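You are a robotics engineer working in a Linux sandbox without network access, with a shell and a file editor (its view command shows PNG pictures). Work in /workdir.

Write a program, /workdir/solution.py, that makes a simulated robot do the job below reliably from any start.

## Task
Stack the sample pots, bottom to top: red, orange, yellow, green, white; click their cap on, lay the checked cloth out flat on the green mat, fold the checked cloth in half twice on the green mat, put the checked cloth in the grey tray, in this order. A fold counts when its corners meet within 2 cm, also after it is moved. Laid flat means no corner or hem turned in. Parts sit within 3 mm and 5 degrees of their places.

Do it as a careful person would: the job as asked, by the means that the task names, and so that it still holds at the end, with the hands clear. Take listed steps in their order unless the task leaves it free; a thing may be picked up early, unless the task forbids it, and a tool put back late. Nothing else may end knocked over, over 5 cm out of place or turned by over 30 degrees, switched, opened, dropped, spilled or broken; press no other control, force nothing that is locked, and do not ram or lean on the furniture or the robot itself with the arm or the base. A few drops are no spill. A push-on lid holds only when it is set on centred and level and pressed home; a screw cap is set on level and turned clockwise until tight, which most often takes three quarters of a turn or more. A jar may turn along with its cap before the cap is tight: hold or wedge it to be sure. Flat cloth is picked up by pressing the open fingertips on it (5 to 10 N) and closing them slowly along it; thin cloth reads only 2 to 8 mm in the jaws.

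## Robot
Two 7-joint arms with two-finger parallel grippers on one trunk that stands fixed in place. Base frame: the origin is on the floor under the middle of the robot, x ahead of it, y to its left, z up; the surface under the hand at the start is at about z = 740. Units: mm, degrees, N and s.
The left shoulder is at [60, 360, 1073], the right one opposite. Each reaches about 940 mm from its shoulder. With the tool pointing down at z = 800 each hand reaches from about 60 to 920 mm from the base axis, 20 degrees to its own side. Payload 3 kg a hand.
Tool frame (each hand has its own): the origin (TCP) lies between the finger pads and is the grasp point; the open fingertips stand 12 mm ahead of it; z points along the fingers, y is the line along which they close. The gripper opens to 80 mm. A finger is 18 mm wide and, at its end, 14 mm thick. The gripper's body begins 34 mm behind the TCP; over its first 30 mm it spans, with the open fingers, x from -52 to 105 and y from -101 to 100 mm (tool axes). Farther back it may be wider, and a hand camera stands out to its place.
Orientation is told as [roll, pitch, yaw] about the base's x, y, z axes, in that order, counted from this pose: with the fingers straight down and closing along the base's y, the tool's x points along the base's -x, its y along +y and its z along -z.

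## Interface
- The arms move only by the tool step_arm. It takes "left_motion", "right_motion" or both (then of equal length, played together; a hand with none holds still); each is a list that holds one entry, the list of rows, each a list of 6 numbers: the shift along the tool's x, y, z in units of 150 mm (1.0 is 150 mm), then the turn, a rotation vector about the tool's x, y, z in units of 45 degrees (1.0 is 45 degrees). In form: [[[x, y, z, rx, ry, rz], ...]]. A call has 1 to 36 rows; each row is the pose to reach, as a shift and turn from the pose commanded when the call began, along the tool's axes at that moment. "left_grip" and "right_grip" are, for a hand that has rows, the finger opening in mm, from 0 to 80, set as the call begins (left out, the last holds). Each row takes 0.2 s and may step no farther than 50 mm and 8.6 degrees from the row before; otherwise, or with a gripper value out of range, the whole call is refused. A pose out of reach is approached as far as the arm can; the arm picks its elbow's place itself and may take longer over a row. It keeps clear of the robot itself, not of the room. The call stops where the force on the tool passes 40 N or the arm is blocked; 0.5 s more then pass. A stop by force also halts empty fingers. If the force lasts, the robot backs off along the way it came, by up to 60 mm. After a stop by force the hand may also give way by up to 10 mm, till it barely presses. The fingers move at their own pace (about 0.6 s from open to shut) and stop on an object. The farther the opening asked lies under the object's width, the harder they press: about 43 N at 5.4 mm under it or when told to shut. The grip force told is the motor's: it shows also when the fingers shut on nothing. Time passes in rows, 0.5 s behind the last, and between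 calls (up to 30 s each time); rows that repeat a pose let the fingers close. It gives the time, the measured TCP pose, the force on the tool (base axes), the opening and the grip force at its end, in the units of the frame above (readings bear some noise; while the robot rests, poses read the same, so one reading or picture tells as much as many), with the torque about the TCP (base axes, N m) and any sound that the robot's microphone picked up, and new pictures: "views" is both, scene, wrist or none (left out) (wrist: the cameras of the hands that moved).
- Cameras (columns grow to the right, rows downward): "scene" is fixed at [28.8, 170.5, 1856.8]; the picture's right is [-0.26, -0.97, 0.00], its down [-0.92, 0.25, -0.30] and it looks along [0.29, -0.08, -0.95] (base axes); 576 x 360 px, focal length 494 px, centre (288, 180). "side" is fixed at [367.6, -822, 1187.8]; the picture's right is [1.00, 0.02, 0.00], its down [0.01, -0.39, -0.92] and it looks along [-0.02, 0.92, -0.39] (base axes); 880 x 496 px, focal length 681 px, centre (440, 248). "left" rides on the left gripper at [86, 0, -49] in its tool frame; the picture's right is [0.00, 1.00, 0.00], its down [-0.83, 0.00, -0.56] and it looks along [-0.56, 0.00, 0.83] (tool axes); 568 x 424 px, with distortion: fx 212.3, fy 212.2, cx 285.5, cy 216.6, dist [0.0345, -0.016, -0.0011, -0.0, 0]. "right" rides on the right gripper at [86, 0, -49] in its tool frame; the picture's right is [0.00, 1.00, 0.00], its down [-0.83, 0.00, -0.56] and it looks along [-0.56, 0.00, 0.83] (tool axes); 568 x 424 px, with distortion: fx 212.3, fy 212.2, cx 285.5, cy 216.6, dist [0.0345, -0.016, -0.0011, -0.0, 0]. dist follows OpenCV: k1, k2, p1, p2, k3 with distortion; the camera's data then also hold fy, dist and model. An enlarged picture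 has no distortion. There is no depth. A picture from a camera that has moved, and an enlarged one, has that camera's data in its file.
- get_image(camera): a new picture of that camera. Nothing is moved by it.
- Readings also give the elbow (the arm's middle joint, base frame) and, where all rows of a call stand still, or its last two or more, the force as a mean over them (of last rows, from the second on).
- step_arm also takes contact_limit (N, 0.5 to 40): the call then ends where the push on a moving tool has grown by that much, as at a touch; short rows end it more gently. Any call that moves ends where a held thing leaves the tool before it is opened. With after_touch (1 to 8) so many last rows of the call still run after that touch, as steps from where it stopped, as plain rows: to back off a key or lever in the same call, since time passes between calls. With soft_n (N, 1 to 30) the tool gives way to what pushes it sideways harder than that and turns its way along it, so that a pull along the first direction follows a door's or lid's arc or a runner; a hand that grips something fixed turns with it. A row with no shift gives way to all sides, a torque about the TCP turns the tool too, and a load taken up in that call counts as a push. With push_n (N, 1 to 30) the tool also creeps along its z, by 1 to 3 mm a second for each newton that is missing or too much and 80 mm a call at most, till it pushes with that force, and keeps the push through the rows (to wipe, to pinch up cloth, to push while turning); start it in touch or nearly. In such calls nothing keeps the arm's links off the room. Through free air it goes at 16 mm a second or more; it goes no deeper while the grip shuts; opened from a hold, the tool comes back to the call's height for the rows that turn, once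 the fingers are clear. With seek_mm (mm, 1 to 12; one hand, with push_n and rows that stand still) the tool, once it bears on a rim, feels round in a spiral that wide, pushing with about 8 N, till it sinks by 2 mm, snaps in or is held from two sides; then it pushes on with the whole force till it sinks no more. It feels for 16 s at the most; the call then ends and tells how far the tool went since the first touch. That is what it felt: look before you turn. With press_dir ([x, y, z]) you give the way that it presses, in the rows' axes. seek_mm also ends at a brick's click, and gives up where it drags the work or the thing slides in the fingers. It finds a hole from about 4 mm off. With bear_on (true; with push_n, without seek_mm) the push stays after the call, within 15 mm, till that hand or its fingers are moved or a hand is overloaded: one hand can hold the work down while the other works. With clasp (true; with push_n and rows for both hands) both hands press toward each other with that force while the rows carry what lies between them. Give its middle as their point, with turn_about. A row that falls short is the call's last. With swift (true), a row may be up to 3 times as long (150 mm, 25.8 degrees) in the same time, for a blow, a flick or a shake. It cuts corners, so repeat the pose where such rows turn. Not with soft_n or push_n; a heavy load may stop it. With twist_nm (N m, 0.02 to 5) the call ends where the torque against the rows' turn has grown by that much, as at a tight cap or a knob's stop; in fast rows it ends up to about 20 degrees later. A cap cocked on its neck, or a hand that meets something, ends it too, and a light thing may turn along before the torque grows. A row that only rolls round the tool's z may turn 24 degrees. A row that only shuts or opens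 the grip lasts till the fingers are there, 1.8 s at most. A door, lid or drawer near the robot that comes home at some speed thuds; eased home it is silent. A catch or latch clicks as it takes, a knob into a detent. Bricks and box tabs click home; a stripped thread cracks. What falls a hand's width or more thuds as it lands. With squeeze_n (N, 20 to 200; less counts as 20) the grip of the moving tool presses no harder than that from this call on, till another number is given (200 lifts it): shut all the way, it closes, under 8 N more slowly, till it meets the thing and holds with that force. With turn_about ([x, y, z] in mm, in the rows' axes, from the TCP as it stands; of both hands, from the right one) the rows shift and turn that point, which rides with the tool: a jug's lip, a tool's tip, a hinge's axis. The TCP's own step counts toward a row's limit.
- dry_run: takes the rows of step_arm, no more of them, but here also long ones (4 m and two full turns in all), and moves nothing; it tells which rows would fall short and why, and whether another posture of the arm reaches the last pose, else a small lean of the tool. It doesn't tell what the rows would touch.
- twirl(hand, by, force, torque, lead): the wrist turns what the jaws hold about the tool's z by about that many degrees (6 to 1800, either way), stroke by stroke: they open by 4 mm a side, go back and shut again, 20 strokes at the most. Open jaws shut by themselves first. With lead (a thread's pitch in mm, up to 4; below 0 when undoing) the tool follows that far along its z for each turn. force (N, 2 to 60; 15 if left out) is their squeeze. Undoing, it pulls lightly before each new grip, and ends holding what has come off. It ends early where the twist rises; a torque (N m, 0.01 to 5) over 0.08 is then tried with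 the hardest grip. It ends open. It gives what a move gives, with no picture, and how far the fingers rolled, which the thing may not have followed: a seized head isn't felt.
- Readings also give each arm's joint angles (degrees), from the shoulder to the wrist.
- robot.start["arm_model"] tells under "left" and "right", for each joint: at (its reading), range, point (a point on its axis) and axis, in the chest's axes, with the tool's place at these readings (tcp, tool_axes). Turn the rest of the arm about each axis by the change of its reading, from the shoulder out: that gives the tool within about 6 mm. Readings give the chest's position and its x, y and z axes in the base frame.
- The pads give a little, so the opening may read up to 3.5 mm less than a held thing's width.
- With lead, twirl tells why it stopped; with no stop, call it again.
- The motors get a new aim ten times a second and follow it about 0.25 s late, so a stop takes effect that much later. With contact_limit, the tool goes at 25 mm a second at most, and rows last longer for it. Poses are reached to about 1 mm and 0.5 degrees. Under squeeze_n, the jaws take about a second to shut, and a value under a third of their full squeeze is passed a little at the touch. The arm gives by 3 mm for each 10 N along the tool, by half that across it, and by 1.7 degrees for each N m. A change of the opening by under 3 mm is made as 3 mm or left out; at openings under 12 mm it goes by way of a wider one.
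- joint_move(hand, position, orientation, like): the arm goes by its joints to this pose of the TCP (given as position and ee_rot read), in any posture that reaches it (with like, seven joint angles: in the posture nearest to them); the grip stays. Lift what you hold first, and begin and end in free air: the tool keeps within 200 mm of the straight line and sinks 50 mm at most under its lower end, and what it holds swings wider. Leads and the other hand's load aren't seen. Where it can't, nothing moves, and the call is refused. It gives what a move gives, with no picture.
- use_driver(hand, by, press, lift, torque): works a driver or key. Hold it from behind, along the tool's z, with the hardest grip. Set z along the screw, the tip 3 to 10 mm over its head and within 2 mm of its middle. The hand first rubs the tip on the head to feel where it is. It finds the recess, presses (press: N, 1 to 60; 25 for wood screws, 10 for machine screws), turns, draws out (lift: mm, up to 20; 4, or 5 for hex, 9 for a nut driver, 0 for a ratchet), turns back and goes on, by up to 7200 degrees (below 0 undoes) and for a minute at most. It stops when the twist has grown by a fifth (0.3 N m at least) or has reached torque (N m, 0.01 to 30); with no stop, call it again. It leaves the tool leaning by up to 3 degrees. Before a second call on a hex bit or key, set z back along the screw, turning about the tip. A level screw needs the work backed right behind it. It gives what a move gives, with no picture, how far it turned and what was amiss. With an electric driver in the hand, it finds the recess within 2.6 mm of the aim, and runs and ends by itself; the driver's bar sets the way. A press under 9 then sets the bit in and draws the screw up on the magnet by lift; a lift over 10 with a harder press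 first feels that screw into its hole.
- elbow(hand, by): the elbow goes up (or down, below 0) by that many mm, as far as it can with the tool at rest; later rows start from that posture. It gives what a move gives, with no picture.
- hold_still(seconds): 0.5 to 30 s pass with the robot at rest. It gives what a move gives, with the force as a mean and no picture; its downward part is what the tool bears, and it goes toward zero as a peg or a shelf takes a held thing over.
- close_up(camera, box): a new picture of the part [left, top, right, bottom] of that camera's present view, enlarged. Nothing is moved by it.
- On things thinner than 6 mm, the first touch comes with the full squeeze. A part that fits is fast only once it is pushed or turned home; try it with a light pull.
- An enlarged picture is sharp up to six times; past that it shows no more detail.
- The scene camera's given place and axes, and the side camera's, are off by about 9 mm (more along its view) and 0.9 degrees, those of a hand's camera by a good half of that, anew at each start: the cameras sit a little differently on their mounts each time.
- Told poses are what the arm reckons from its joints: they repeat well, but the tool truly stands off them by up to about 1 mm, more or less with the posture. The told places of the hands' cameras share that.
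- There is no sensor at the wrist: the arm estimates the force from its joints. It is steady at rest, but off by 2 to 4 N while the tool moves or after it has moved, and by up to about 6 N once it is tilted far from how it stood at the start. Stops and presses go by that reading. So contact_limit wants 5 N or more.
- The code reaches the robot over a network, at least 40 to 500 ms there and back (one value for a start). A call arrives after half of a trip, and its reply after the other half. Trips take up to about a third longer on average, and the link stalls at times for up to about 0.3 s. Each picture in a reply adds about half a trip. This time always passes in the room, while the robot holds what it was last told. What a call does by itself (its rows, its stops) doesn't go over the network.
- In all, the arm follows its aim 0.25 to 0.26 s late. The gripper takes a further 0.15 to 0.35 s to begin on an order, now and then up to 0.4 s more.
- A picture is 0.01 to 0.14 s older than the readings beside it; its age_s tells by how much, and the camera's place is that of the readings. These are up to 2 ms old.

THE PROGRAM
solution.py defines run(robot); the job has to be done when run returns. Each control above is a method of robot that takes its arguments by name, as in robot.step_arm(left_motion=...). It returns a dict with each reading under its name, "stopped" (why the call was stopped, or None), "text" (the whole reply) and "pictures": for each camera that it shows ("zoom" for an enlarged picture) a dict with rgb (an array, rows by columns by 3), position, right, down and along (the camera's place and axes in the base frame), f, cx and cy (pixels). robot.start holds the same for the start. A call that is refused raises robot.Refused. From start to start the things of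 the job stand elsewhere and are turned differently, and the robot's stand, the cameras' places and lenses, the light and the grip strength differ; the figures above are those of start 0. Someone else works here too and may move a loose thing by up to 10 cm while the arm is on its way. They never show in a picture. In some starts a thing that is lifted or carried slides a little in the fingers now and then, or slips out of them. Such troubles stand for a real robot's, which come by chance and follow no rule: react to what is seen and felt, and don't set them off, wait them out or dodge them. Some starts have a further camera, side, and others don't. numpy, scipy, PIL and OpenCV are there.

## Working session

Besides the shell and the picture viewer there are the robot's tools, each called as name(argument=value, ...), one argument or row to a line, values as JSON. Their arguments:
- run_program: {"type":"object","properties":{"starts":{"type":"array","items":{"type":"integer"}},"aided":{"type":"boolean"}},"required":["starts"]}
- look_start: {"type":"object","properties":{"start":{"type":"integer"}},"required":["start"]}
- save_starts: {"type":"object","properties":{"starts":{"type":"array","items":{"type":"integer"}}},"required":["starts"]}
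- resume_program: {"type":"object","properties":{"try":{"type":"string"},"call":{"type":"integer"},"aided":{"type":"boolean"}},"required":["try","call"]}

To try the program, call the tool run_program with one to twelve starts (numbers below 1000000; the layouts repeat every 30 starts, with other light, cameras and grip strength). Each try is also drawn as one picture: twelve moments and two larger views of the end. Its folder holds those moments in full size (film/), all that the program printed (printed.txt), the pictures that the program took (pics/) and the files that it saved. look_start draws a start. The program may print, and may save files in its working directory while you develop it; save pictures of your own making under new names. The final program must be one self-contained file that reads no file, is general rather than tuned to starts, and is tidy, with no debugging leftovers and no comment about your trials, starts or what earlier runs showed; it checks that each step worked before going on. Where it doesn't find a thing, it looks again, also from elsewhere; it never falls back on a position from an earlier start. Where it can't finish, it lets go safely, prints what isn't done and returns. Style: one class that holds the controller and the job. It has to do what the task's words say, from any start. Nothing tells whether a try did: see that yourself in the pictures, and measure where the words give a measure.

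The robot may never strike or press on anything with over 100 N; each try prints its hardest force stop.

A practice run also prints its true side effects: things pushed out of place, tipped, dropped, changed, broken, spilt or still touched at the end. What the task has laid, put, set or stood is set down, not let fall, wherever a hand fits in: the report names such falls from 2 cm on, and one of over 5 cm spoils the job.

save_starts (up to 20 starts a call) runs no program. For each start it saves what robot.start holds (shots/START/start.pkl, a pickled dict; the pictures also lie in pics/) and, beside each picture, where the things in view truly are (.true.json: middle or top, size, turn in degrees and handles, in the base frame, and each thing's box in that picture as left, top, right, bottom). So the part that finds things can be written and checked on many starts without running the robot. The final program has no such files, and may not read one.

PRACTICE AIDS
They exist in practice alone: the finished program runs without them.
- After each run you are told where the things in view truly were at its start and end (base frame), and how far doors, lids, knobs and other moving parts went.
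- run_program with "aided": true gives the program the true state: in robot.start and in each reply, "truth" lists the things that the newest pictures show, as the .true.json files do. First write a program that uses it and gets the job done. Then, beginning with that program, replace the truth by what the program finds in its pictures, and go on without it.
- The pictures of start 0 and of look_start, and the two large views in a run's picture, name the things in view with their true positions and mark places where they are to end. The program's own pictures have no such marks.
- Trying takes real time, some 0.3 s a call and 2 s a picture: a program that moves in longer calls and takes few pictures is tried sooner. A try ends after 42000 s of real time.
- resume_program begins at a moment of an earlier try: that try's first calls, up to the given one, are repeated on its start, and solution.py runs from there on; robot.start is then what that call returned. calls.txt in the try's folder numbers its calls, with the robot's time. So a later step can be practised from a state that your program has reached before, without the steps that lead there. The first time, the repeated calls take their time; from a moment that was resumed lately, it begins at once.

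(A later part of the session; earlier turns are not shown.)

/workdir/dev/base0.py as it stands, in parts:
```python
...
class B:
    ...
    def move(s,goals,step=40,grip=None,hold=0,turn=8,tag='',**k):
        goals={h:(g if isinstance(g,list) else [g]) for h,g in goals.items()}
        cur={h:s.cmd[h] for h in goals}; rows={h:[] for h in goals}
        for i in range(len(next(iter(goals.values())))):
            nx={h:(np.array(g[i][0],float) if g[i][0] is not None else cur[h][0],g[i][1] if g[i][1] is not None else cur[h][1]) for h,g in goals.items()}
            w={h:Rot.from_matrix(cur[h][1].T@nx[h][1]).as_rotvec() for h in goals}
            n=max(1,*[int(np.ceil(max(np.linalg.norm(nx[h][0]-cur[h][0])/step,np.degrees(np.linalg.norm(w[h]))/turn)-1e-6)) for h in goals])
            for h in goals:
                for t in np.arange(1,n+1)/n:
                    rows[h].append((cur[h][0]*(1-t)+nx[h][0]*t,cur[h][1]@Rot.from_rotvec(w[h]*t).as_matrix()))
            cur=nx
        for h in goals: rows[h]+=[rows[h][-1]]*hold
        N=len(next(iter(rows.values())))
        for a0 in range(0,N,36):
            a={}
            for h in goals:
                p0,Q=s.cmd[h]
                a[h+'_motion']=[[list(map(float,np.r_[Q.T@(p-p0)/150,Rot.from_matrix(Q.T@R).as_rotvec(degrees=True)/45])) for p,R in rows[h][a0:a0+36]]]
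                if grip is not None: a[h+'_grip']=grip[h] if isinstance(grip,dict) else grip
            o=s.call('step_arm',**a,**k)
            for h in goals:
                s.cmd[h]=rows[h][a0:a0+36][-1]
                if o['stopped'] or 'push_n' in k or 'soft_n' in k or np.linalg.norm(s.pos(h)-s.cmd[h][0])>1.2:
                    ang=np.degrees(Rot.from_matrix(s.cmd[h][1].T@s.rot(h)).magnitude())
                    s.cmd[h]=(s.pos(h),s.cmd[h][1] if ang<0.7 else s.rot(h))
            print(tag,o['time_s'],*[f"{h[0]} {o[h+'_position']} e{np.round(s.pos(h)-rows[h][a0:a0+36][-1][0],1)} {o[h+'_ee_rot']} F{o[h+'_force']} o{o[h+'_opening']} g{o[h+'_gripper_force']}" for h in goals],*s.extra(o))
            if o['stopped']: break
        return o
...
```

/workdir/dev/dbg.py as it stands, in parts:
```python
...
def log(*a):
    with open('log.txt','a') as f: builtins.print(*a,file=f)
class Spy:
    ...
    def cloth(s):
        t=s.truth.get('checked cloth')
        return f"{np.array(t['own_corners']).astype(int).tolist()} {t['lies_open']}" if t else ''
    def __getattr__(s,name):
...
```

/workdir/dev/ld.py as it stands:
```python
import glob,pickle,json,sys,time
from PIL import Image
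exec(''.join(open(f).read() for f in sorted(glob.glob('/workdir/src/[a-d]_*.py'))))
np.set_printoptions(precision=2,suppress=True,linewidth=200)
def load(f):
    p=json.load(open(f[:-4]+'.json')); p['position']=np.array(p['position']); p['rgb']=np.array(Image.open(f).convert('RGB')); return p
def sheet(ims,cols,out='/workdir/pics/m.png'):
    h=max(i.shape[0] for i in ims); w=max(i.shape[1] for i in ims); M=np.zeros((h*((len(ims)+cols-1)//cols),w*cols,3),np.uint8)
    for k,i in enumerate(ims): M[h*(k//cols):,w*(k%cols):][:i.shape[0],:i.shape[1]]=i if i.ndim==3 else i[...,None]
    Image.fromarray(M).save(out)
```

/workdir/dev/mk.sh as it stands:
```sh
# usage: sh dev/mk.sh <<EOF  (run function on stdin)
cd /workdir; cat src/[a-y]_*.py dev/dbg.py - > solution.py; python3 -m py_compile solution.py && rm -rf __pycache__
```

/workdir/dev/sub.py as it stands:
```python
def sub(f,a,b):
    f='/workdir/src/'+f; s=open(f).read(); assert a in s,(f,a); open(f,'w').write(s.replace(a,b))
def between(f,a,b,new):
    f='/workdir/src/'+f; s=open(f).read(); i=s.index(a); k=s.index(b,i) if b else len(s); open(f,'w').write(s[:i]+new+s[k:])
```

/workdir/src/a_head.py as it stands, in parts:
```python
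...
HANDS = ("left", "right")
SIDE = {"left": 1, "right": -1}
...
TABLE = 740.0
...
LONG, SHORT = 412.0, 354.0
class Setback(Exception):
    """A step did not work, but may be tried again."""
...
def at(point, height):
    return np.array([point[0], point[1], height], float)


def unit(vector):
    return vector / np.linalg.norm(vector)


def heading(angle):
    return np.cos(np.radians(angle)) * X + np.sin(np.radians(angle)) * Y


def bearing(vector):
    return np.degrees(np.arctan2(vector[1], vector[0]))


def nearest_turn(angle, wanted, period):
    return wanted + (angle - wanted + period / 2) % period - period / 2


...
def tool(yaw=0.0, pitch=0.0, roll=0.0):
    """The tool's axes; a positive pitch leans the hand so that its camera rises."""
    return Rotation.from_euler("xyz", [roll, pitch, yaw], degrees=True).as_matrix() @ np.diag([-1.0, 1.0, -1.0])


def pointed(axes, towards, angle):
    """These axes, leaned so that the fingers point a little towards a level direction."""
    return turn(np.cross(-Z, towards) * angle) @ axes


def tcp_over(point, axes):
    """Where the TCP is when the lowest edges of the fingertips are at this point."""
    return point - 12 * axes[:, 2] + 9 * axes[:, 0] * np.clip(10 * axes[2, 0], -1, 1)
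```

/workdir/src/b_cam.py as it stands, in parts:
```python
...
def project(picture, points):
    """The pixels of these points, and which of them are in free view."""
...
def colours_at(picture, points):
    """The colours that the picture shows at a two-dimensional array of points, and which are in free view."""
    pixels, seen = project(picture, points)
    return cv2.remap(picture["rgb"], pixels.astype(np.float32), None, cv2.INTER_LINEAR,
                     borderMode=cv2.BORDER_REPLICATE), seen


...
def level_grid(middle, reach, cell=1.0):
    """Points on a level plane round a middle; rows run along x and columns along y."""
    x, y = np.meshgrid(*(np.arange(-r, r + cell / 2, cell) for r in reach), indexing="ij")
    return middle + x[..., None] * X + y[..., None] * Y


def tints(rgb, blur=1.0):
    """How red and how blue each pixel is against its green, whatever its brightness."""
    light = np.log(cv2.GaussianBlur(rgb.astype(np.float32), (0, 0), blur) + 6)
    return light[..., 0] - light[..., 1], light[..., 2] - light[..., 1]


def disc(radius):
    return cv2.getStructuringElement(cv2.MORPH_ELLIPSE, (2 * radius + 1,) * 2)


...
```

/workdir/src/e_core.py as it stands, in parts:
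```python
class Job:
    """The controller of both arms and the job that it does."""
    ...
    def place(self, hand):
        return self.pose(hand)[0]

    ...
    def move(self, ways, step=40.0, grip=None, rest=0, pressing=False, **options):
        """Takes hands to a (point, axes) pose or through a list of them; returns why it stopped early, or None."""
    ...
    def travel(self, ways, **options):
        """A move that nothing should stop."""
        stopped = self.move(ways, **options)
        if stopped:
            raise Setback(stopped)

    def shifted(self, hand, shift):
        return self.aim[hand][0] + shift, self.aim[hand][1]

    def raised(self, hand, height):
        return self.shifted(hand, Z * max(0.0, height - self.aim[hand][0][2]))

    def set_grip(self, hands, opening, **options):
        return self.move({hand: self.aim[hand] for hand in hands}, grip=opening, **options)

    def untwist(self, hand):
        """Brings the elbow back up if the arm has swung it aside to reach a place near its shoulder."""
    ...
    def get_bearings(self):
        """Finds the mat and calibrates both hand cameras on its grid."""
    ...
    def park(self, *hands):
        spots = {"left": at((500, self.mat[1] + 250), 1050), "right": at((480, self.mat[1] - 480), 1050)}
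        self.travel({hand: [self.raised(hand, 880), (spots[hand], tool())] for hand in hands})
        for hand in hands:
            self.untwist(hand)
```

```bash
cd /workdir && cat > src/d_cloth.py <<'E'
# The cloth, as the points of the table that it covers, one to the square mm

def cloth_coloured(rgb):
    red, blue = tints(rgb)
    return (red > -0.06) & (blue > -0.6)


def find_cloth(picture, mat):
    """The largest patch of cloth colour that has red checks all over, or None."""
    grid = level_grid(mat + 2 * Z, (330, 400))
    rgb, seen = colours_at(picture, grid)
    coloured = cloth_coloured(rgb) & seen
    checked = cv2.dilate((coloured & (tints(rgb)[0] > 0.6)).astype(np.uint8), disc(30))
    patches = ndimage.label(cv2.morphologyEx(checked * coloured, cv2.MORPH_OPEN, disc(2)))[0]
    sizes = np.bincount(patches.ravel(), minlength=2)[1:]
    return grid[ndimage.binary_fill_holes(patches == 1 + sizes.argmax())] if sizes.max() > 3000 else None


def outermost(cloth, direction):
    reach = cloth @ direction
    return cloth[reach > reach.max() - 1].mean(0)


def tip_of(cloth, direction):
    """The tip of the cloth that points farthest in this direction, and the way from it into the cloth."""
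    tip = cloth[np.argmax(cloth @ direction)]
    return tip, unit(cloth[np.linalg.norm(cloth - tip, axis=1) < 40].mean(0) - tip)


def corners_of(cloth):
    """The corners of cloth that lies about square to the table, by (far or near, left or right) as signs."""
    return {(x, y): outermost(cloth, unit(x * X + y * Y)) + 1.5 * unit(x * X + y * Y) for x in (1, -1) for y in (1, -1)}


def sides_of(cloth):
    """The lengths of the far and the near side, and those of the left and the right side."""
    corners = corners_of(cloth)
    return (np.array([np.linalg.norm(corners[x, 1] - corners[x, -1]) for x in (1, -1)]),
            np.array([np.linalg.norm(corners[1, y] - corners[-1, y]) for y in (1, -1)]))


def shows_long_hem(cloth):
    """Whether the far side of the cloth is one whole long hem that lies nearly straight."""
    corners = corners_of(cloth)
    hem = corners[1, 1] - corners[1, -1]
    along, beyond = ((cloth - corners[1, -1]) @ np.c_[unit(hem), np.cross(unit(hem), Z)]).T
    if not LONG - 16 < np.linalg.norm(hem) < LONG + 12 or abs(bearing(hem) - 90) > 20:
        return False
    return all(abs(beyond[np.abs(along - place) < 5].max(initial=-99)) < 18 for place in np.arange(20, LONG - 30, 20))


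def lies_flat(cloth):
    lengths, widths = sides_of(cloth)
    return np.abs(np.r_[lengths - LONG, widths - SHORT]).max() < 9 and len(cloth) > 0.97 * LONG * SHORT


E
cat > src/g_spread.py <<'E'
    # Handling the cloth

    def see_cloth(self, hand):
        """The cloth as this hand's camera shows it from where it is."""
        picture = self.picture(hand)
        cloth = find_cloth(picture, self.mat)
        if cloth is not None:
            pixels = project(picture, cloth[::20])[0]
            box = np.clip([pixels.min(0) - 12, pixels.max(0) + 12], 0, picture["rgb"].shape[1::-1])
            cloth = find_cloth(self.picture(hand, [int(edge) for edge in box.ravel()]), self.mat)
        if cloth is None:
            raise Setback("the cloth is not in view")
        log('cloth', len(cloth) / LONG / SHORT, *sides_of(cloth), self.robot.cloth())
        return cloth

    def overview(self):
        self.travel({"left": [self.raised("left", 880), (self.mat + [62, 0, 390], tool(0, 24))]})
        self.untwist("left")
        return self.see_cloth("left")

    def edge_seen(self, hand, edge, inward):
        """Where the cloth's edge crosses the line that runs inward through a point close to it."""
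        line = at(edge, TABLE + 3) + np.arange(30, -40, -0.5)[:, None] * inward
        rgb = colours_at(self.picture(hand), line[:, None] + np.arange(-6, 7)[:, None] * np.cross(inward, Z))[0]
        bare = cloth_coloured(rgb).mean(1) < 0.5
        if bare[0] or not bare.any():
            raise Setback("the cloth's edge is not where it was")
        log('edge', hand, (line[bare.argmax()] - edge) @ inward)
        return at(line[bare.argmax()], TABLE)

    def holds_cloth(self, hand):
        return 0.6 < self.opening(hand) < 25 and self.state[hand + "_gripper_force"] > 2

    def press(self, poses, depth):
        """Lowers the fingertips on to what lies under these poses, and then that much deeper."""
        self.travel({hand: (point + 14 * Z, axes) for hand, (point, axes) in poses.items()}, step=25)
        pressed = {}
        for hand, (point, axes) in poses.items():
            self.move({hand: (point - 7 * Z, axes)}, step=1.5, contact_limit=5, pressing=True)
            pressed[hand] = at(point, self.place(hand)[2] - depth), axes
        self.move(pressed, step=1.5, pressing=True)
        return pressed

    def pinch(self, edges, bite, roll=1.5, pitch=15):
        """Pinches up the cloth at (point, inward) edges, with one finger on the mat and the other a bite inside."""
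        gap = 8
        for _ in range(3):
            poses = {}
            for hand, (edge, inward) in edges.items():
                axes = pointed(tool(nearest_turn(bearing(inward) + 90, 20 * SIDE[hand], 180), pitch), inward, roll)
                poses[hand] = tcp_over(at(edge, TABLE) + inward * (bite - gap) / 2, axes), axes
            self.travel({hand: [self.raised(hand, 850), (at(point, 850), axes)] for hand, (point, axes) in poses.items()},
                        grip=bite + gap, squeeze_n=200)
            for hand, (edge, inward) in edges.items():
                poses[hand] = poses[hand][0] + self.edge_seen(hand, edge, inward) - at(edge, TABLE), poses[hand][1]
            pressed = self.press(poses, 3)
            for opening in (*np.arange(bite + gap - 5, 11, -5), 0):
                self.move(pressed, grip=opening, pressing=True)
            if any(self.opening(hand) > 10 for hand in edges):
                self.move(pressed, grip=0, pressing=True)
            edges = {hand: edge for hand, edge in edges.items() if not self.holds_cloth(hand)}
            if not edges:
                return
            bite += 4
        raise Setback("the cloth could not be pinched up")

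    def let_go(self, *hands):
        self.set_grip(hands, 40)
        self.move({hand: self.raised(hand, 880) for hand in hands})

    def put_down(self):
        """Lays whatever a hand still holds down on the mat, and brings both hands clear."""
        holding = [hand for hand in HANDS if self.holds_cloth(hand)]
        if holding:
            self.park(*(hand for hand in HANDS if hand not in holding))
            spots = {hand: self.mat + (140 * SIDE[hand] - 30) * Y for hand in holding}
            for _ in range(3):
                if not self.move({hand: [self.raised(hand, 900), (at(spots[hand], max(900, self.place(hand)[2])), tool()),
                                         (spots[hand] + 50 * Z, tool())] for hand in holding}, step=30):
                    break
        self.let_go(*HANDS)
        self.park(*HANDS)

    # Spreading the cloth

    def abreast(self, span, *stations):
        """Ways for both hands, this far apart across the mat, through (x, z, lean of the fingers towards x) stations."""
        y = np.clip(320, self.mat[1] - 55, self.mat[1] + 40)
        return {hand: [(np.array([x, y + SIDE[hand] * span / 2, z]), pointed(tool(90 * SIDE[hand], 15), X, lean))
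                       for x, z, lean in stations] for hand in HANDS}

    def stretch(self, station):
        """Lifts the cloth that both hands hold and draws it taut; returns how far apart they may then be."""
        span = np.clip(np.linalg.norm(self.place("left") - self.place("right")) - 20, 270, 440)
        self.travel(self.abreast(span, (560, 950, 0), station), step=35, grip=0)
        self.move(self.abreast(np.hypot(LONG, SHORT) + 30, station), step=3, contact_limit=6)
        if not all(self.holds_cloth(hand) for hand in HANDS):
            raise Setback("the cloth slipped out of a hand")
        span = np.linalg.norm(self.place("left") - self.place("right")) - 10
        log('span', span)
        return span

    def take_two_tips(self):
        """Hangs the cloth from one tip and trails it over the mat, so that the right hand can take its lowest corner."""
        self.pinch({"left": tip_of(self.overview(), heading(110))}, 36, pitch=25)
        self.travel({"left": [self.raised("left", 900), (self.mat + [-20, -220, 560], tool())]}, grip=0, rest=3)
        self.travel({"left": (self.mat + [-20, 240, 170], tool()),
                     "right": (self.mat + [10, -230, 290], tool(0, 20))}, step=30)
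        self.pinch({"right": tip_of(self.see_cloth("right"), -Y)}, 36)

    def trail_towards_robot(self):
        """Lays the cloth down from both hands so that what hung lowest lies open on the far side."""
        span = self.stretch((650, 1180, 20))
        drop = np.interp(span, [SHORT, SHORT + 10, LONG + 20, LONG + 50], [LONG, SHORT, SHORT, 290]) + 20
        self.travel(self.abreast(span, (670, TABLE + drop, 20), (440, TABLE + drop - 110, 10), (385, TABLE + 35, 0)), step=25)
        self.let_go("left")
        return self.overview()

    def take_far_hem(self, cloth):
        corners = corners_of(cloth)
        along = unit(corners[1, 1] - corners[1, -1])
        self.pinch({hand: (corners[1, side] - 30 * side * along, np.cross(Z, along)) for hand, side in SIDE.items()}, 26)

    def lay_flat(self):
        """Draws the cloth by its held hem over the table's edge on to the mat."""
        span = self.stretch((420, 1130, -20))
        self.travel(self.abreast(span, (200, 1130, -30), (200, 1050, -30), (400, 910, -30), (560, 800, -25),
                                 (660, TABLE + 19, -20)), step=30)
        self.set_grip(HANDS, 14)
        self.move({hand: self.shifted(hand, 30 * X + 6 * Z) for hand in HANDS}, step=8)
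        self.park("right")
        return self.overview()

    def spread(self):
        """Works the hands from tip to tip until they hold a long hem, and lays the cloth out by it."""
        self.take_two_tips()
        for _ in range(5):
            cloth = self.trail_towards_robot()
            if not shows_long_hem(cloth):
                self.pinch({"left": tip_of(cloth, heading(25))}, 36, pitch=20)
                continue
            self.let_go("right")
            self.take_far_hem(cloth)
            cloth = self.lay_flat()
            if lies_flat(cloth):
                return cloth
            self.take_far_hem(cloth)
        raise Setback("the cloth did not come to lie flat")

E
python3 - <<'E'
exec(open('/workdir/dev/sub.py').read())
sub('e_core.py','''        self.travel({hand: [self.raised(hand, 880), (spots[hand], tool())] for hand in hands})
        for hand in hands:
''','''        for hand in hands:
            self.travel({hand: [self.raised(hand, 880), (spots[hand], tool())]})
''')
sub('e_core.py','''            self.untwist(hand)
''','''            self.untwist(hand)

''')
E
sed -i 's/o{o\[h+._opening.\]} j3/o{o[h+"_opening"]} g{o[h+"_gripper_force"]:.0f} j3/' dev/dbg.py
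cat > dev/r_spread.py <<'E'
def run(robot):
    j=Job(Spy(robot)); j.get_bearings()
    for k in range(2):
        try: j.spread(); log('FLAT'); break
        except Setback as e: log('SETBACK',e); j.put_down()
E
cat > dev/tops.py <<'E'
exec(open('/workdir/dev/ld.py').read())
# usage: tops.py cell cols dirs...   one row of top views per run
cell=float(sys.argv[1]); cols=int(sys.argv[2]); ims=[]
for d in sys.argv[3:]:
    for f in sorted(glob.glob(d+'/*see_cloth.pkl')) if not d.endswith('.pkl') else [d]:
        p,T,mat,pose=pickle.load(open(f,'rb'))
        if 'dist' in p and np.any(p['dist']): continue
        g=level_grid(mat+2*Z,(250,300),cell); im=colours_at(dict(p,rgb=cv2.GaussianBlur(p['rgb'],(0,0),.6*cell)),g)[0].copy()
        if 'checked cloth' in T:
            for c in T['checked cloth']['own_corners']:
                cv2.circle(im,(int((c[1]-g[0,0,1])/cell),int((c[0]-g[0,0,0])/cell)),2,(0,255,255),-1)
        cv2.putText(im,f.split('start')[1].split('_')[0],(2,12),0,.45,(255,255,0)); ims.append(im)
    while len(ims)%cols and not d.endswith('.pkl'): ims.append(ims[-1]*0)
sheet(ims,cols)
E
sh dev/mk.sh < dev/r_spread.py
```

```text
(no output)
```

run_program(
  starts=[0,3,7,8],
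  aided=true,
)

```text
start 0: the program ran to its end; ended at 662 s after 307 calls; force stops 4, the hardest at 62 N; side effects: none; picture: runs/028_start0/film.png
truly, at the start (base frame, mm): red sample pot middle [400.0, -55.0, 760.0], turned -60.0 degrees; orange sample pot middle [297.0, -209.0, 760.0], turned -106.0 degrees; yellow sample pot middle [383.0, -254.0, 760.0], turned -173.0 degrees; green sample pot middle [391.0, -165.0, 760.0], turned -12.0 degrees; white sample pot middle [306.0, -25.0, 760.0], turned -89.0 degrees; black pot cap middle [299.0, -120.0, 748.0], turned -164.0 degrees; checked cloth middle [446.0, 252.0, 763.0], its own corners [[419.0, 197.0, 741.0], [489.0, 141.0, 741.0], [401.0, 228.0, 800.0], [364.0, 399.0, 741.0]], 19% lying open; green mat top [498.0, 295.0, 740.0], turned -90.0 degrees; grey tray top [573.0, -145.0, 744.0], turned -90.0 degrees; grey tray middle [573.0, -145.0, 755.0], turned -90.0 degrees
truly, at the end (base frame, mm): red sample pot middle [400.0, -55.0, 760.0], turned -60.0 degrees; orange sample pot middle [297.0, -209.0, 760.0], turned -106.0 degrees; yellow sample pot middle [383.0, -254.0, 760.0], turned -173.0 degrees; green sample pot middle [391.0, -165.0, 760.0], turned -12.0 degrees; white sample pot middle [306.0, -25.0, 760.0], turned -89.0 degrees; black pot cap middle [299.0, -120.0, 748.0], turned -164.0 degrees; checked cloth middle [510.0, 285.0, 756.0], its own corners [[461.0, 84.0, 741.0], [525.0, 228.0, 748.0], [471.0, 409.0, 741.0], [517.0, 397.0, 743.0]], 22% lying open; green mat top [498.0, 295.0, 740.0], turned -90.0 degrees; grey tray top [573.0, -145.0, 744.0], turned -90.0 degrees; grey tray middle [573.0, -145.0, 755.0], turned -90.0 degrees; yellow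 t-shirt middle [392.0, 744.0, 770.0], its own corners (two of the hem, then the upper outer ends) [[314.0, 765.0, 742.0], [380.0, 716.0, 744.0], [379.0, 659.0, 741.0], [337.0, 834.0, 741.0]], the middle of its top edge [490.0, 720.0, 749.0], 17% lying open

start 3: the program ran to its end; ended at 601 s after 294 calls; force stops 4, the hardest at 63 N; side effects: none; picture: runs/028_start3/film.png
truly, at the start (base frame, mm): red sample pot middle [404.0, -155.0, 760.0], turned -146.0 degrees; orange sample pot middle [307.0, -307.0, 760.0], turned 158.0 degrees; yellow sample pot middle [388.0, -306.0, 760.0], turned -86.0 degrees; green sample pot middle [391.0, -233.0, 760.0], turned -90.0 degrees; white sample pot middle [314.0, -147.0, 760.0], turned 46.0 degrees; black pot cap middle [311.0, -230.0, 748.0], turned 179.0 degrees; checked cloth middle [459.0, 93.0, 766.0], its own corners [[442.0, 54.0, 741.0], [490.0, -5.0, 743.0], [411.0, 74.0, 766.0], [412.0, 249.0, 741.0]], 16% lying open; green mat top [498.0, 195.0, 740.0], turned -90.0 degrees; grey tray top [573.0, -245.0, 744.0], turned -90.0 degrees; grey tray middle [573.0, -245.0, 755.0], turned -90.0 degrees
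truly, at the end (base frame, mm): red sample pot middle [404.0, -155.0, 760.0], turned -146.0 degrees; orange sample pot middle [307.0, -307.0, 760.0], turned 158.0 degrees; yellow sample pot middle [388.0, -306.0, 760.0], turned -86.0 degrees; green sample pot middle [391.0, -233.0, 760.0], turned -90.0 degrees; white sample pot middle [314.0, -147.0, 760.0], turned 46.0 degrees; black pot cap middle [311.0, -230.0, 748.0], turned 179.0 degrees; checked cloth middle [497.0, 203.0, 748.0], its own corners [[499.0, 190.0, 741.0], [519.0, -33.0, 741.0], [470.0, 266.0, 766.0], [510.0, 296.0, 750.0]], 47% lying open; green mat top [498.0, 195.0, 740.0], turned -90.0 degrees; grey tray top [573.0, -245.0, 744.0], turned -90.0 degrees; grey tray middle [573.0, -245.0, 755.0], turned -90.0 degrees; yellow t-shirt middle [392.0, 644.0, 770.0], its own corners (two of the hem, then the upper outer ends) [[314.0, 665.0, 742.0], [380.0, 616.0, 744.0], [379.0, 559.0, 741.0], [337.0, 734.0, 741.0]], the middle of its top edge [490.0, 620.0, 749.0], 17% lying open

start 7: the program ran to its end; ended at 389 s after 169 calls; force stops 0; side effects: none; picture: runs/028_start7/film.png
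truly, at the start (base frame, mm): red sample pot middle [394.0, 50.0, 760.0], turned 6.0 degrees; orange sample pot middle [303.0, -157.0, 760.0], turned -87.0 degrees; yellow sample pot middle [383.0, -128.0, 760.0], turned -92.0 degrees; green sample pot middle [397.0, -49.0, 760.0], turned 36.0 degrees; white sample pot middle [307.0, 37.0, 760.0], turned -125.0 degrees; black pot cap middle [302.0, -61.0, 748.0], turned 5.0 degrees; checked cloth middle [445.0, 388.0, 763.0], its own corners [[411.0, 348.0, 741.0], [492.0, 271.0, 744.0], [400.0, 348.0, 741.0], [386.0, 559.0, 743.0]], 19% lying open; grey tray top [573.0, -45.0, 744.0], turned -90.0 degrees; grey tray middle [573.0, -45.0, 755.0], turned -90.0 degrees
truly, at the end (base frame, mm): red sample pot middle [394.0, 50.0, 760.0], turned 6.0 degrees; orange sample pot middle [303.0, -157.0, 760.0], turned -87.0 degrees; yellow sample pot middle [383.0, -128.0, 760.0], turned -92.0 degrees; green sample pot middle [397.0, -49.0, 760.0], turned 36.0 degrees; white sample pot middle [307.0, 37.0, 760.0], turned -125.0 degrees; black pot cap middle [302.0, -61.0, 748.0], turned 5.0 degrees; checked cloth middle [529.0, 486.0, 755.0], its own corners [[465.0, 366.0, 741.0], [524.0, 339.0, 742.0], [518.0, 531.0, 742.0], [468.0, 479.0, 748.0]], 25% lying open; green mat top [498.0, 395.0, 740.0], turned -90.0 degrees; grey tray top [573.0, -45.0, 744.0], turned -90.0 degrees; grey tray middle [573.0, -45.0, 755.0], turned -90.0 degrees; yellow t-shirt middle [391.0, 845.0, 770.0], its own corners (two of the hem, then the upper outer ends) [[314.0, 866.0, 742.0], [380.0, 816.0, 744.0], [379.0, 759.0, 741.0], [336.0, 934.0, 741.0]], the middle of its top edge [490.0, 820.0, 749.0], 17% lying open

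start 8: the program ran to its end; ended at 645 s after 304 calls; force stops 3, the hardest at 61 N; side effects: none; picture: runs/028_start8/film.png
truly, at the start (base frame, mm): red sample pot middle [397.0, 17.0, 760.0], turned -23.0 degrees; orange sample pot middle [322.0, -185.0, 760.0], turned -80.0 degrees; yellow sample pot middle [404.0, -174.0, 760.0], turned 61.0 degrees; green sample pot middle [391.0, -77.0, 760.0], turned -114.0 degrees; white sample pot middle [302.0, 39.0, 760.0], turned -103.0 degrees; black pot cap middle [299.0, -55.0, 748.0], turned -153.0 degrees; checked cloth middle [486.0, 278.0, 764.0], its own corners [[459.0, 250.0, 741.0], [525.0, 181.0, 741.0], [432.0, 258.0, 772.0], [423.0, 429.0, 741.0]], 17% lying open; green mat top [498.0, 345.0, 740.0], turned -90.0 degrees; grey tray top [573.0, -95.0, 744.0], turned -90.0 degrees; grey tray middle [573.0, -95.0, 755.0], turned -90.0 degrees
truly, at the end (base frame, mm): red sample pot middle [397.0, 17.0, 760.0], turned -23.0 degrees; orange sample pot middle [322.0, -185.0, 760.0], turned -80.0 degrees; yellow sample pot middle [404.0, -174.0, 760.0], turned 61.0 degrees; green sample pot middle [391.0, -77.0, 760.0], turned -114.0 degrees; white sample pot middle [302.0, 39.0, 760.0], turned -103.0 degrees; black pot cap middle [299.0, -55.0, 748.0], turned -153.0 degrees; checked cloth middle [467.0, 348.0, 754.0], its own corners [[493.0, 465.0, 776.0], [456.0, 150.0, 741.0], [468.0, 388.0, 741.0], [297.0, 472.0, 752.0]], 30% lying open; green mat top [498.0, 345.0, 740.0], turned -90.0 degrees; grey tray top [573.0, -95.0, 744.0], turned -90.0 degrees; grey tray middle [573.0, -95.0, 755.0], turned -90.0 degrees; yellow t-shirt middle [391.0, 795.0, 770.0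], its own corners (two of the hem, then the upper outer ends) [[314.0, 816.0, 742.0], [380.0, 766.0, 744.0], [379.0, 709.0, 741.0], [336.0, 884.0, 741.0]], the middle of its top edge [490.0, 770.0, 749.0], 17% lying open
```

```bash
cd /workdir; cat > dev/ev.sh <<'E'
# events of runs
for d in "$@"; do echo "== $d"; grep -E "^span|SETBACK|FLAT|FOLD|DONE|left the tool|END|limit at|blocked|meet|GIVE" $d/log.txt | sed -E 's/([0-9]\.[0-9]{2})[0-9]+/\1/g; s/ [lr]\[.*j3=[-0-9]+//; s/stopped in row [0-9]+ //; s/the force on the tool passed its //; s/the held thing //' | cut -c1-150 | tr '\n' ';'; echo; done
E
sh dev/ev.sh runs/027_*; python3 dev/tops.py 2.5 8 runs/027_*
```

```text
== runs/027_*
grep: runs/027_*/log.txt: No such file or directory
Traceback (most recent call last):
  File "/workdir/dev/tops.py", line 14, in <module>
    sheet(ims,cols)
    ~~~~~^^^^^^^^^^
  File "<string>", line 8, in sheet
ValueError: max() iterable argument is empty
```

View /workdir/pics/m.png

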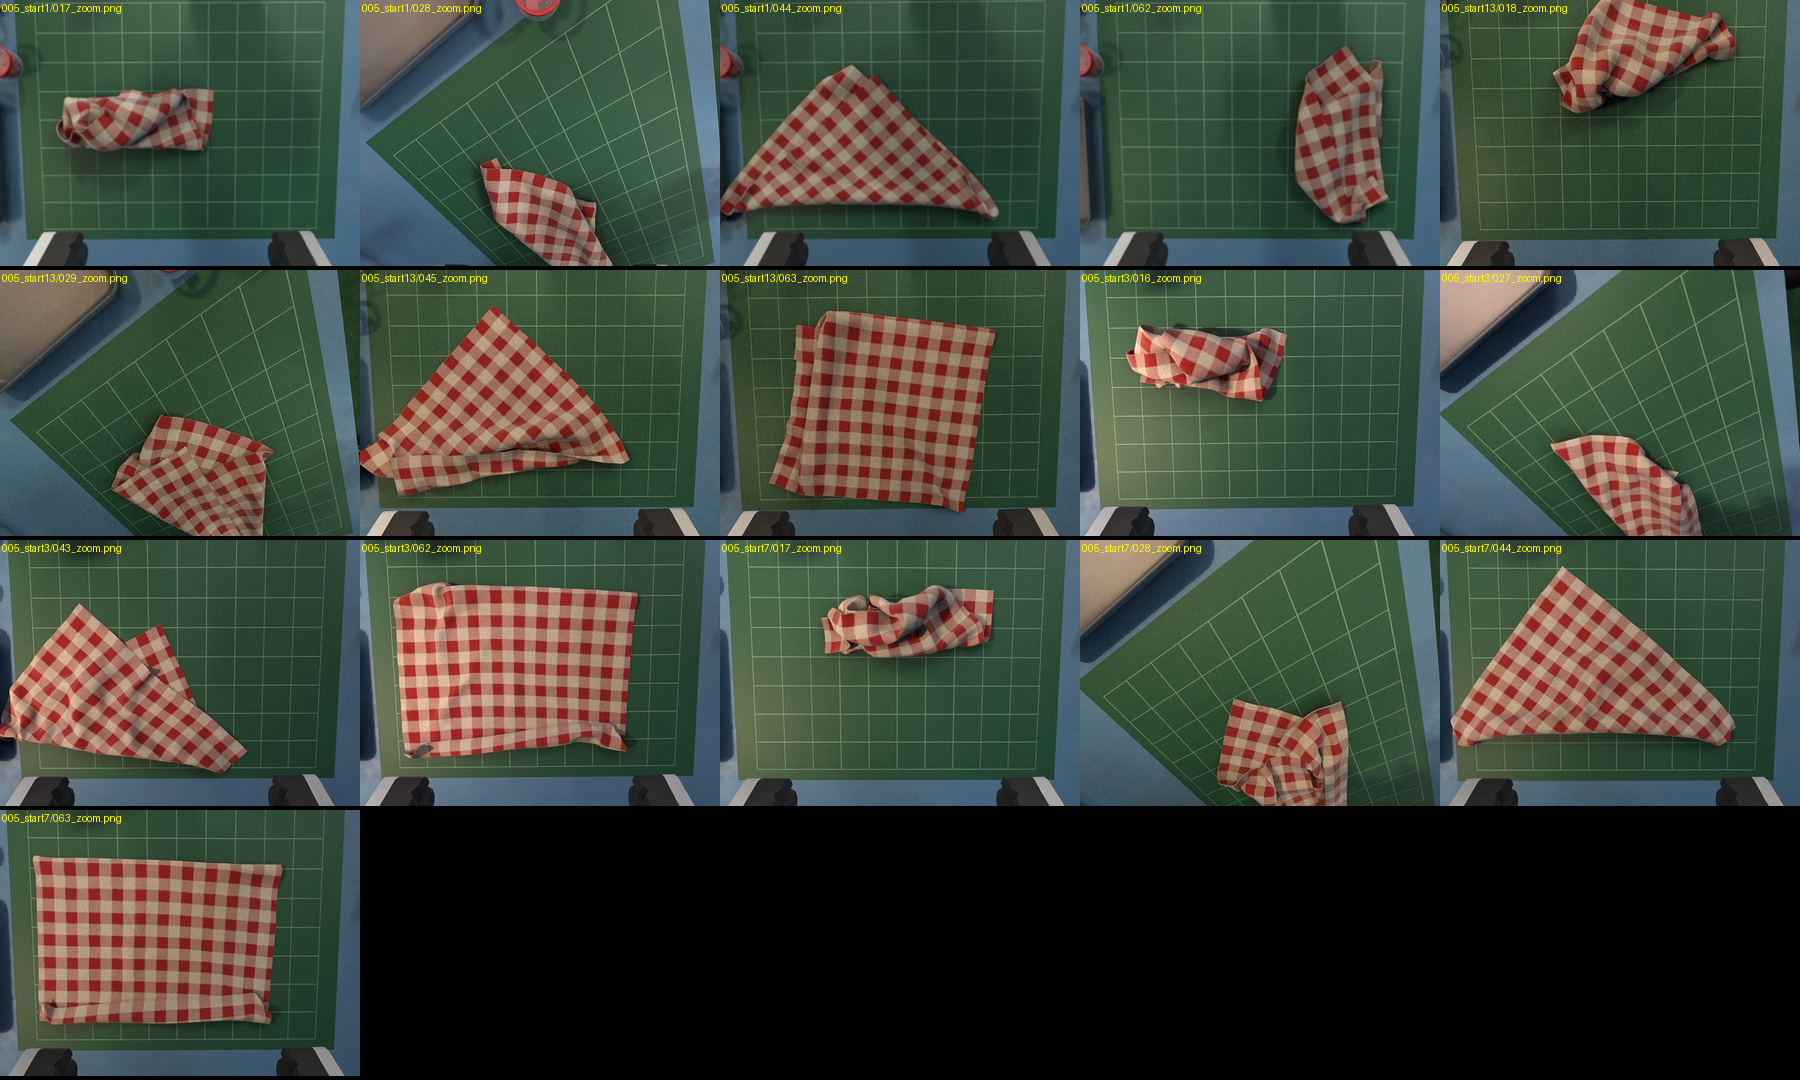

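```bash
cd /workdir && cat > dev/L <<'E'
#!/bin/sh
ls -d /workdir/runs/$(ls /workdir/runs | tail -1 | cut -c1-3)_* | sed 's|/workdir/||'
E
chmod +x dev/L; sh dev/ev.sh $(dev/L); python3 dev/tops.py 2.5 8 $(dev/L)
```

```text
== runs/028_start0
span 340.01;span 317.30;span 339.00;span 276.20;span 252.70;SETBACK the cloth did not come to lie flat;span 388.50;#205 446.9 pinch<spread  (left hand): limit at 49 N ;#207 449.3 pinch<spread  (left hand): limit at 62 N ;span 394.31;span 400.60;span 327.90;span 305.90;#296 637.8 pinch<spread  (left hand): limit at 52 N ;#301 645.8 pinch<spread  (left hand): limit at 50 N ;SETBACK the cloth did not come to lie flat;
== runs/028_start3
span 472.40;span 369.40;span 460.60;span 490.40;span 404.80;#147 292.4 pinch<spread  (left hand): limit at 49 N ;#148 294.2 pinch<spread  (left hand): limit at 52 N ;#149 295.9 pinch<spread  (left hand): limit at 63 N ;SETBACK the cloth did not come to lie flat;span 423.12;span 495.10;span 477.00;#247 497.2 pinch<spread  (left hand): left the tool;span 451.60;span 407.70;#288 586.2 pinch<spread  (left hand): limit at 47 N ;SETBACK the cloth did not come to lie flat;
== runs/028_start7
SETBACK the cloth could not be pinched up;SETBACK the cloth could not be pinched up;
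== runs/028_start8
span 489.70;span 384.20;span 454.90;span 470.00;#125 262.8 pinch<spread  (left hand): limit at 53 N ;span 450.70;span 457.60;SETBACK the cloth's edge is not where it was;span 466.60;span 465.50;span 475.81;#258 543.7 pinch<spread  (left hand): limit at 54 N ;span 471.60;#278 584.4 pinch<spread  (left hand): limit at 61 N ;span 461.51;SETBACK the cloth did not come to lie flat;
```

View /workdir/pics/m.png

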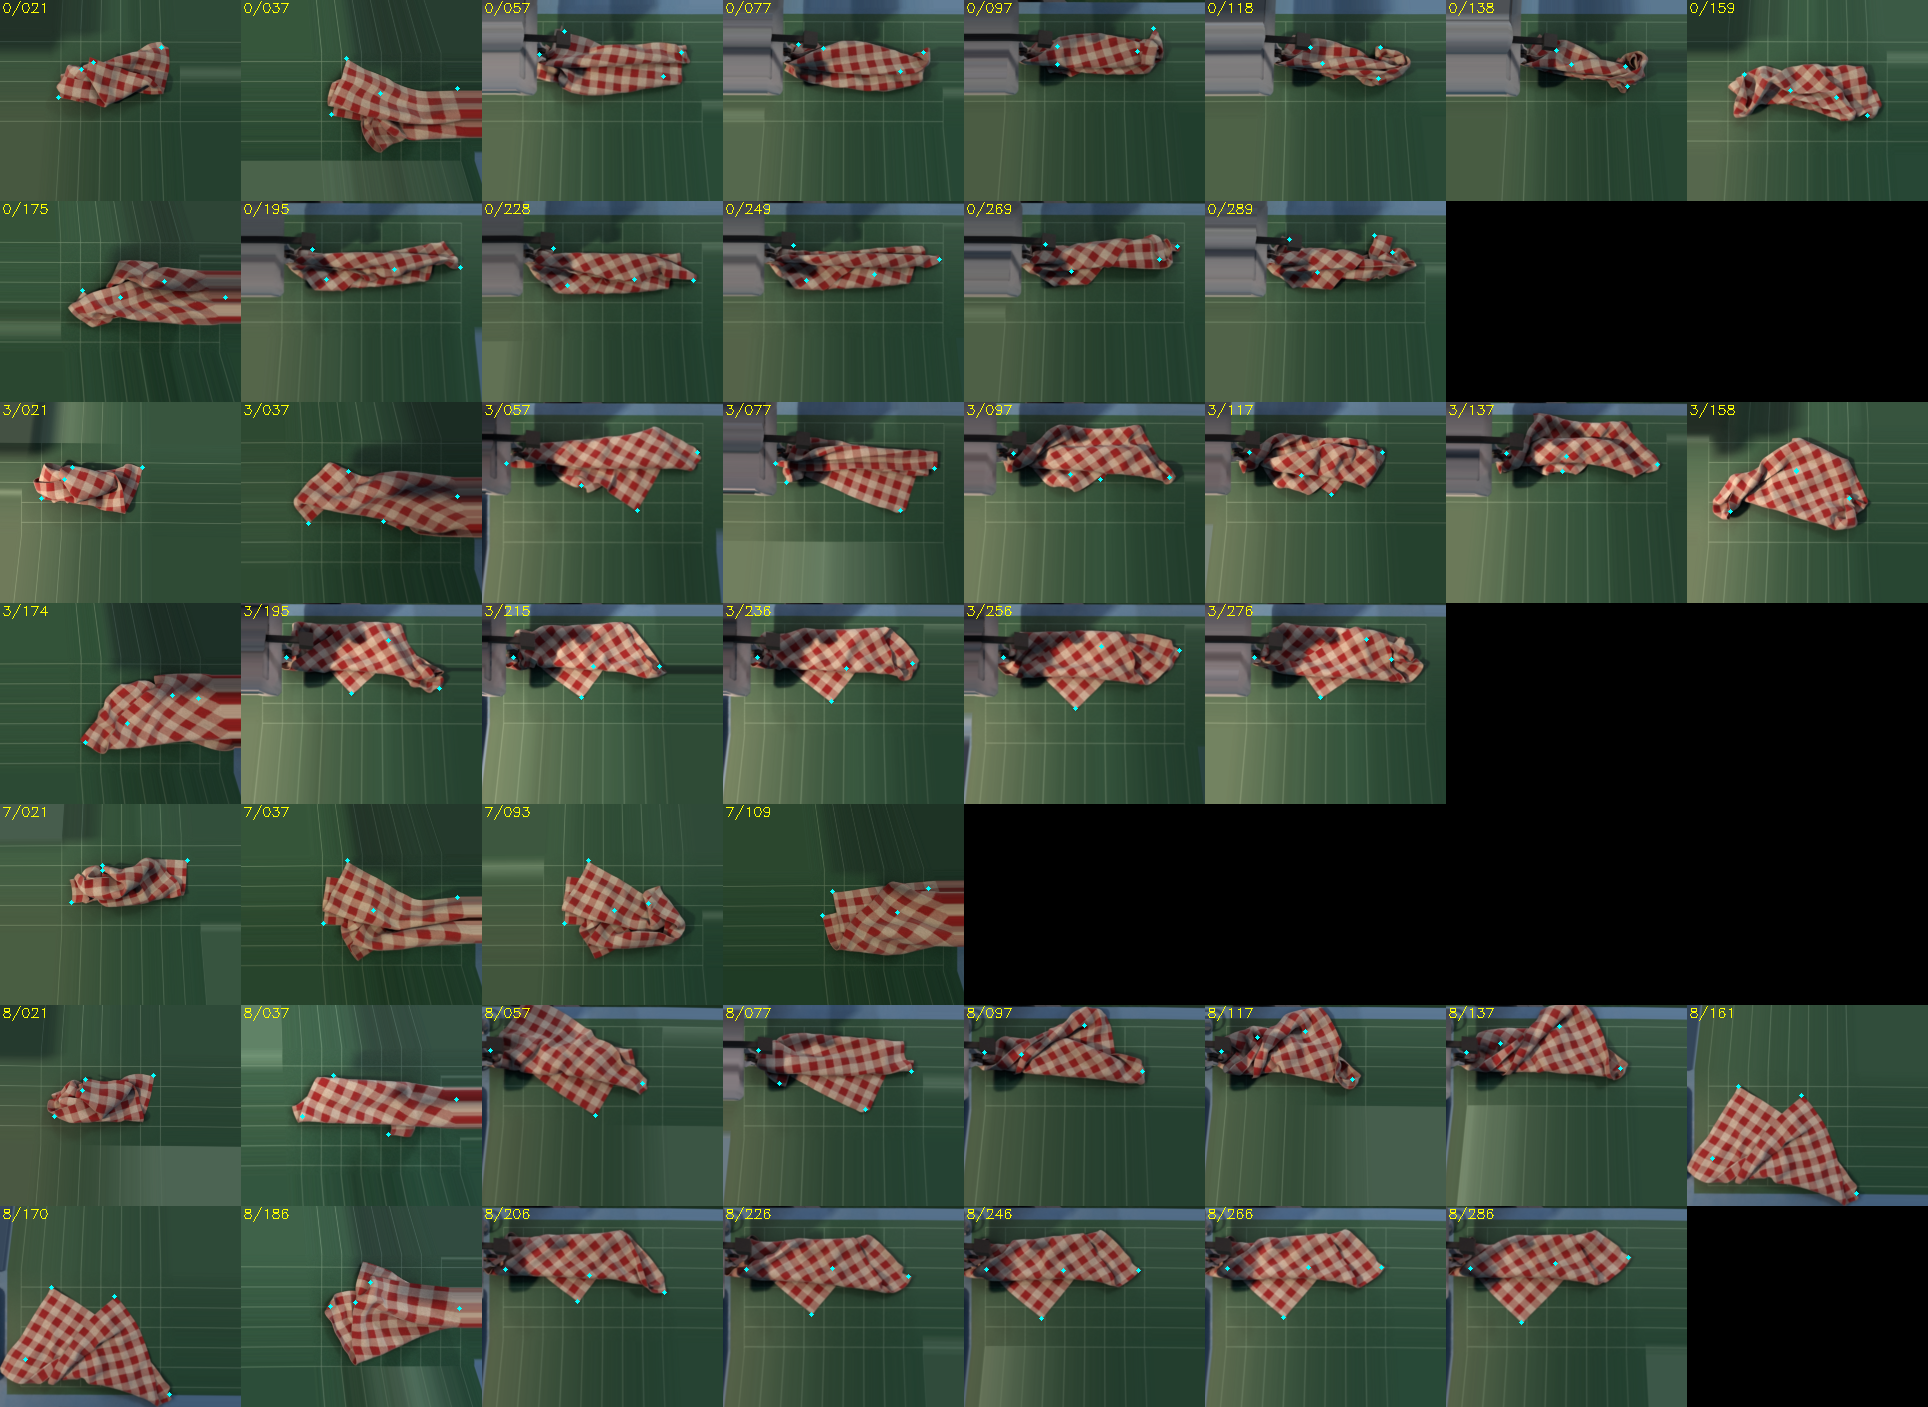

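```bash
cd /workdir && c(){ sed -E 's/([0-9]\.[0-9]{2})[0-9]+/\1/g; s/<[a-z_]*//; s/stopped in row/stop/' | cut -c1-215; }; sed -n 12,38p runs/028_start7/log.txt | c; echo; sed -n 41,49p runs/028_start8/log.txt | c
```

```text
cloth 0.18 [281.8 298.3] [87.2 60.3] [[411, 348, 741], [492, 271, 744], [400, 348, 741], [386, 559, 743]] 0.19
#22 46.9 pinch l[392.9 546.4 850. ] [-1.8 25.1 40.4] F2.2 o44.0 g0 j3=6 
edge left 2.00
#24 49.2 press l[394.6 544.9 768.9] [-1.7 25.1 40.4] F2.4 o44.0 g0 j3=5 
#25 52.2 press l[394.5 544.7 756.4] [-1.7 25.  40.4] F2.6 o44.0 g0 j3=5 stop 10 (left hand): 
#26 53.7 press l[394.6 544.8 756.2] [-1.6 25.  40.5] F10.9 o44.0 g0 j3=5 
#27 55.2 pinch l[395.  545.1 756.2] [-1.7 24.9 40.4] F11.7 o39.1 g1 j3=5 
#28 61.1 pinch l[394.8 545.3 755.9] [-1.8 24.7 40.3] F11.0 o34.3 g0 j3=5 
#29 63.0 pinch l[394.8 545.5 756. ] [-1.9 24.9 40.6] F9.9 o28.1 g0 j3=5 
#30 64.5 pinch l[395.2 545.5 756.1] [-1.9 25.  40.6] F10.6 o22.4 g1 j3=5 
#31 66.0 pinch l[395.1 545.2 756.1] [-2.  24.8 40.5] F10.4 o17.7 g1 j3=5 
#32 67.5 pinch l[395.9 545.1 756.2] [-1.8 25.  40.5] F11.6 o12.8 g0 j3=5 
#33 69.2 pinch l[395.5 544.7 756.3] [-1.5 24.8 40.6] F10.0 o1.9 g40 j3=5 
#34 74.3 take_two_tips l[ 476.5  171.4 1299.6] [0.2 0.2 0.2] F-0.2 o1.9 g40 j3=30 
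#35 79.4 take_two_tips l[474.5 631.9 909.7] [ 0.2 -0.1  0.3] F0.4 o1.9 g40 j3=-2 r[ 504.9  161.5 1030. ] [-0.1 19.9  0. ] F-1.6 o80.1 g0 j3=-3 
cloth 0.37 [310.5 341.2] [121.7 209.5] [[387, 357, 741], [544, 297, 741], [511, 423, 745], [479, 633, 905]] 0.31
#38 83.7 pinch r[489.1 291.2 868.8] [ 1.4 15.4 -1. ] F-2.5 o44.0 g0 j3=0 right hand out of reach, : row 7 (row 7: the arm is stretched; short by 25.0 mm and 0.0 degrees)
edge right -0.49
#40 85.5 press r[487.5 292.3 848.8] [ 1.5 15.4 -0.9] F-2.4 o44.0 g0 j3=3 right hand out of reach, : row 2 (row 2: the arm is stretched; short by 21.0 mm and 0.0 degrees)
#41 89.6 press r[486.6 293.7 827.4] [ 1.8 15.2 -0.9] F-1.9 o44.0 g0 j3=12 right hand out of reach, : row 16 (row 16: the arm is stretched; short by 3.0 mm and 0.0 degrees)
#42 93.3 press r[485.5 294.3 808.2] [ 1.9 15.  -0.9] F-1.0 o44.0 g0 j3=13 right hand out of reach, : row 14 (row 14: the arm is stretched; short by 3.0 mm and 0.0 degrees)
#43 101.4 press r[485.3 294.4 861.9] [ 1.8 15.1 -0.9] F-1.8 o44.0 g0 j3=13 
#44 102.9 press r[485.2 294.5 866.5] [ 1.8 15.1 -0.9] F-1.9 o44.0 g0 j3=13 
#45 104.2 pinch r[485.2 294.4 866.3] [ 1.8 15.1 -0.9] F-1.8 o38.9 g0 j3=13 
#46 105.5 pinch r[485.2 294.4 866.4] [ 1.8 15.1 -0.9] F-1.9 o34.0 g0 j3=13 
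#47 107.0 pinch r[485.2 294.4 866.3] [ 1.8 15.1 -0.9] F-1.8 o29.1 g0 j3=13 
#48 108.4 pinch r[485.2 294.4 866.3] [ 1.8 15.1 -0.9] F-1.8 o24.0 g0 j3=13 

#51 105.1 stretch l[ 650.9  570.4 1179.3] [-20.6  14.   84.6] F-0.1 o1.9 g45 j3=-5 r[ 648.3   70.7 1179.7] [ 20.7  14.  -84.8] F-1.0 o2.3 g46 j3=-29 stop 19 (right hand): 
span 489.70
#52 110.5 trail_towards_robot l[383.6 563.8 776.1] [ 0.  14.7 90.3] F2.8 o1.9 g45 j3=-7 r[384.7  73.2 775.6] [  0.4  14.9 -90.1] F-0.4 o2.3 g45 j3=-10 
#53 112.0 let_go l[383.7 565.  775.6] [ 0.1 14.8 90.3] F2.1 o39.9 g0 j3=-7 
#54 113.4 let_go l[383.8 565.3 880. ] [ 0.1 14.7 90.3] F0.1 o39.9 g0 j3=-14 
#55 116.7 overview l[ 558.3  347.  1130.1] [-0.4 24.1 -0.3] F0.2 o39.9 g0 j3=4 
cloth 0.42 [416.8 316.2] [109.9 199.8] [[217, 153, 733], [359, 67, 754], [522, 328, 741], [443, 447, 741]] 0.4
#58 121.3 pinch l[510.2 321.7 849.6] [  1.3  20.  105.4] F1.9 o43.7 g0 j3=4 
edge left 0.50
```

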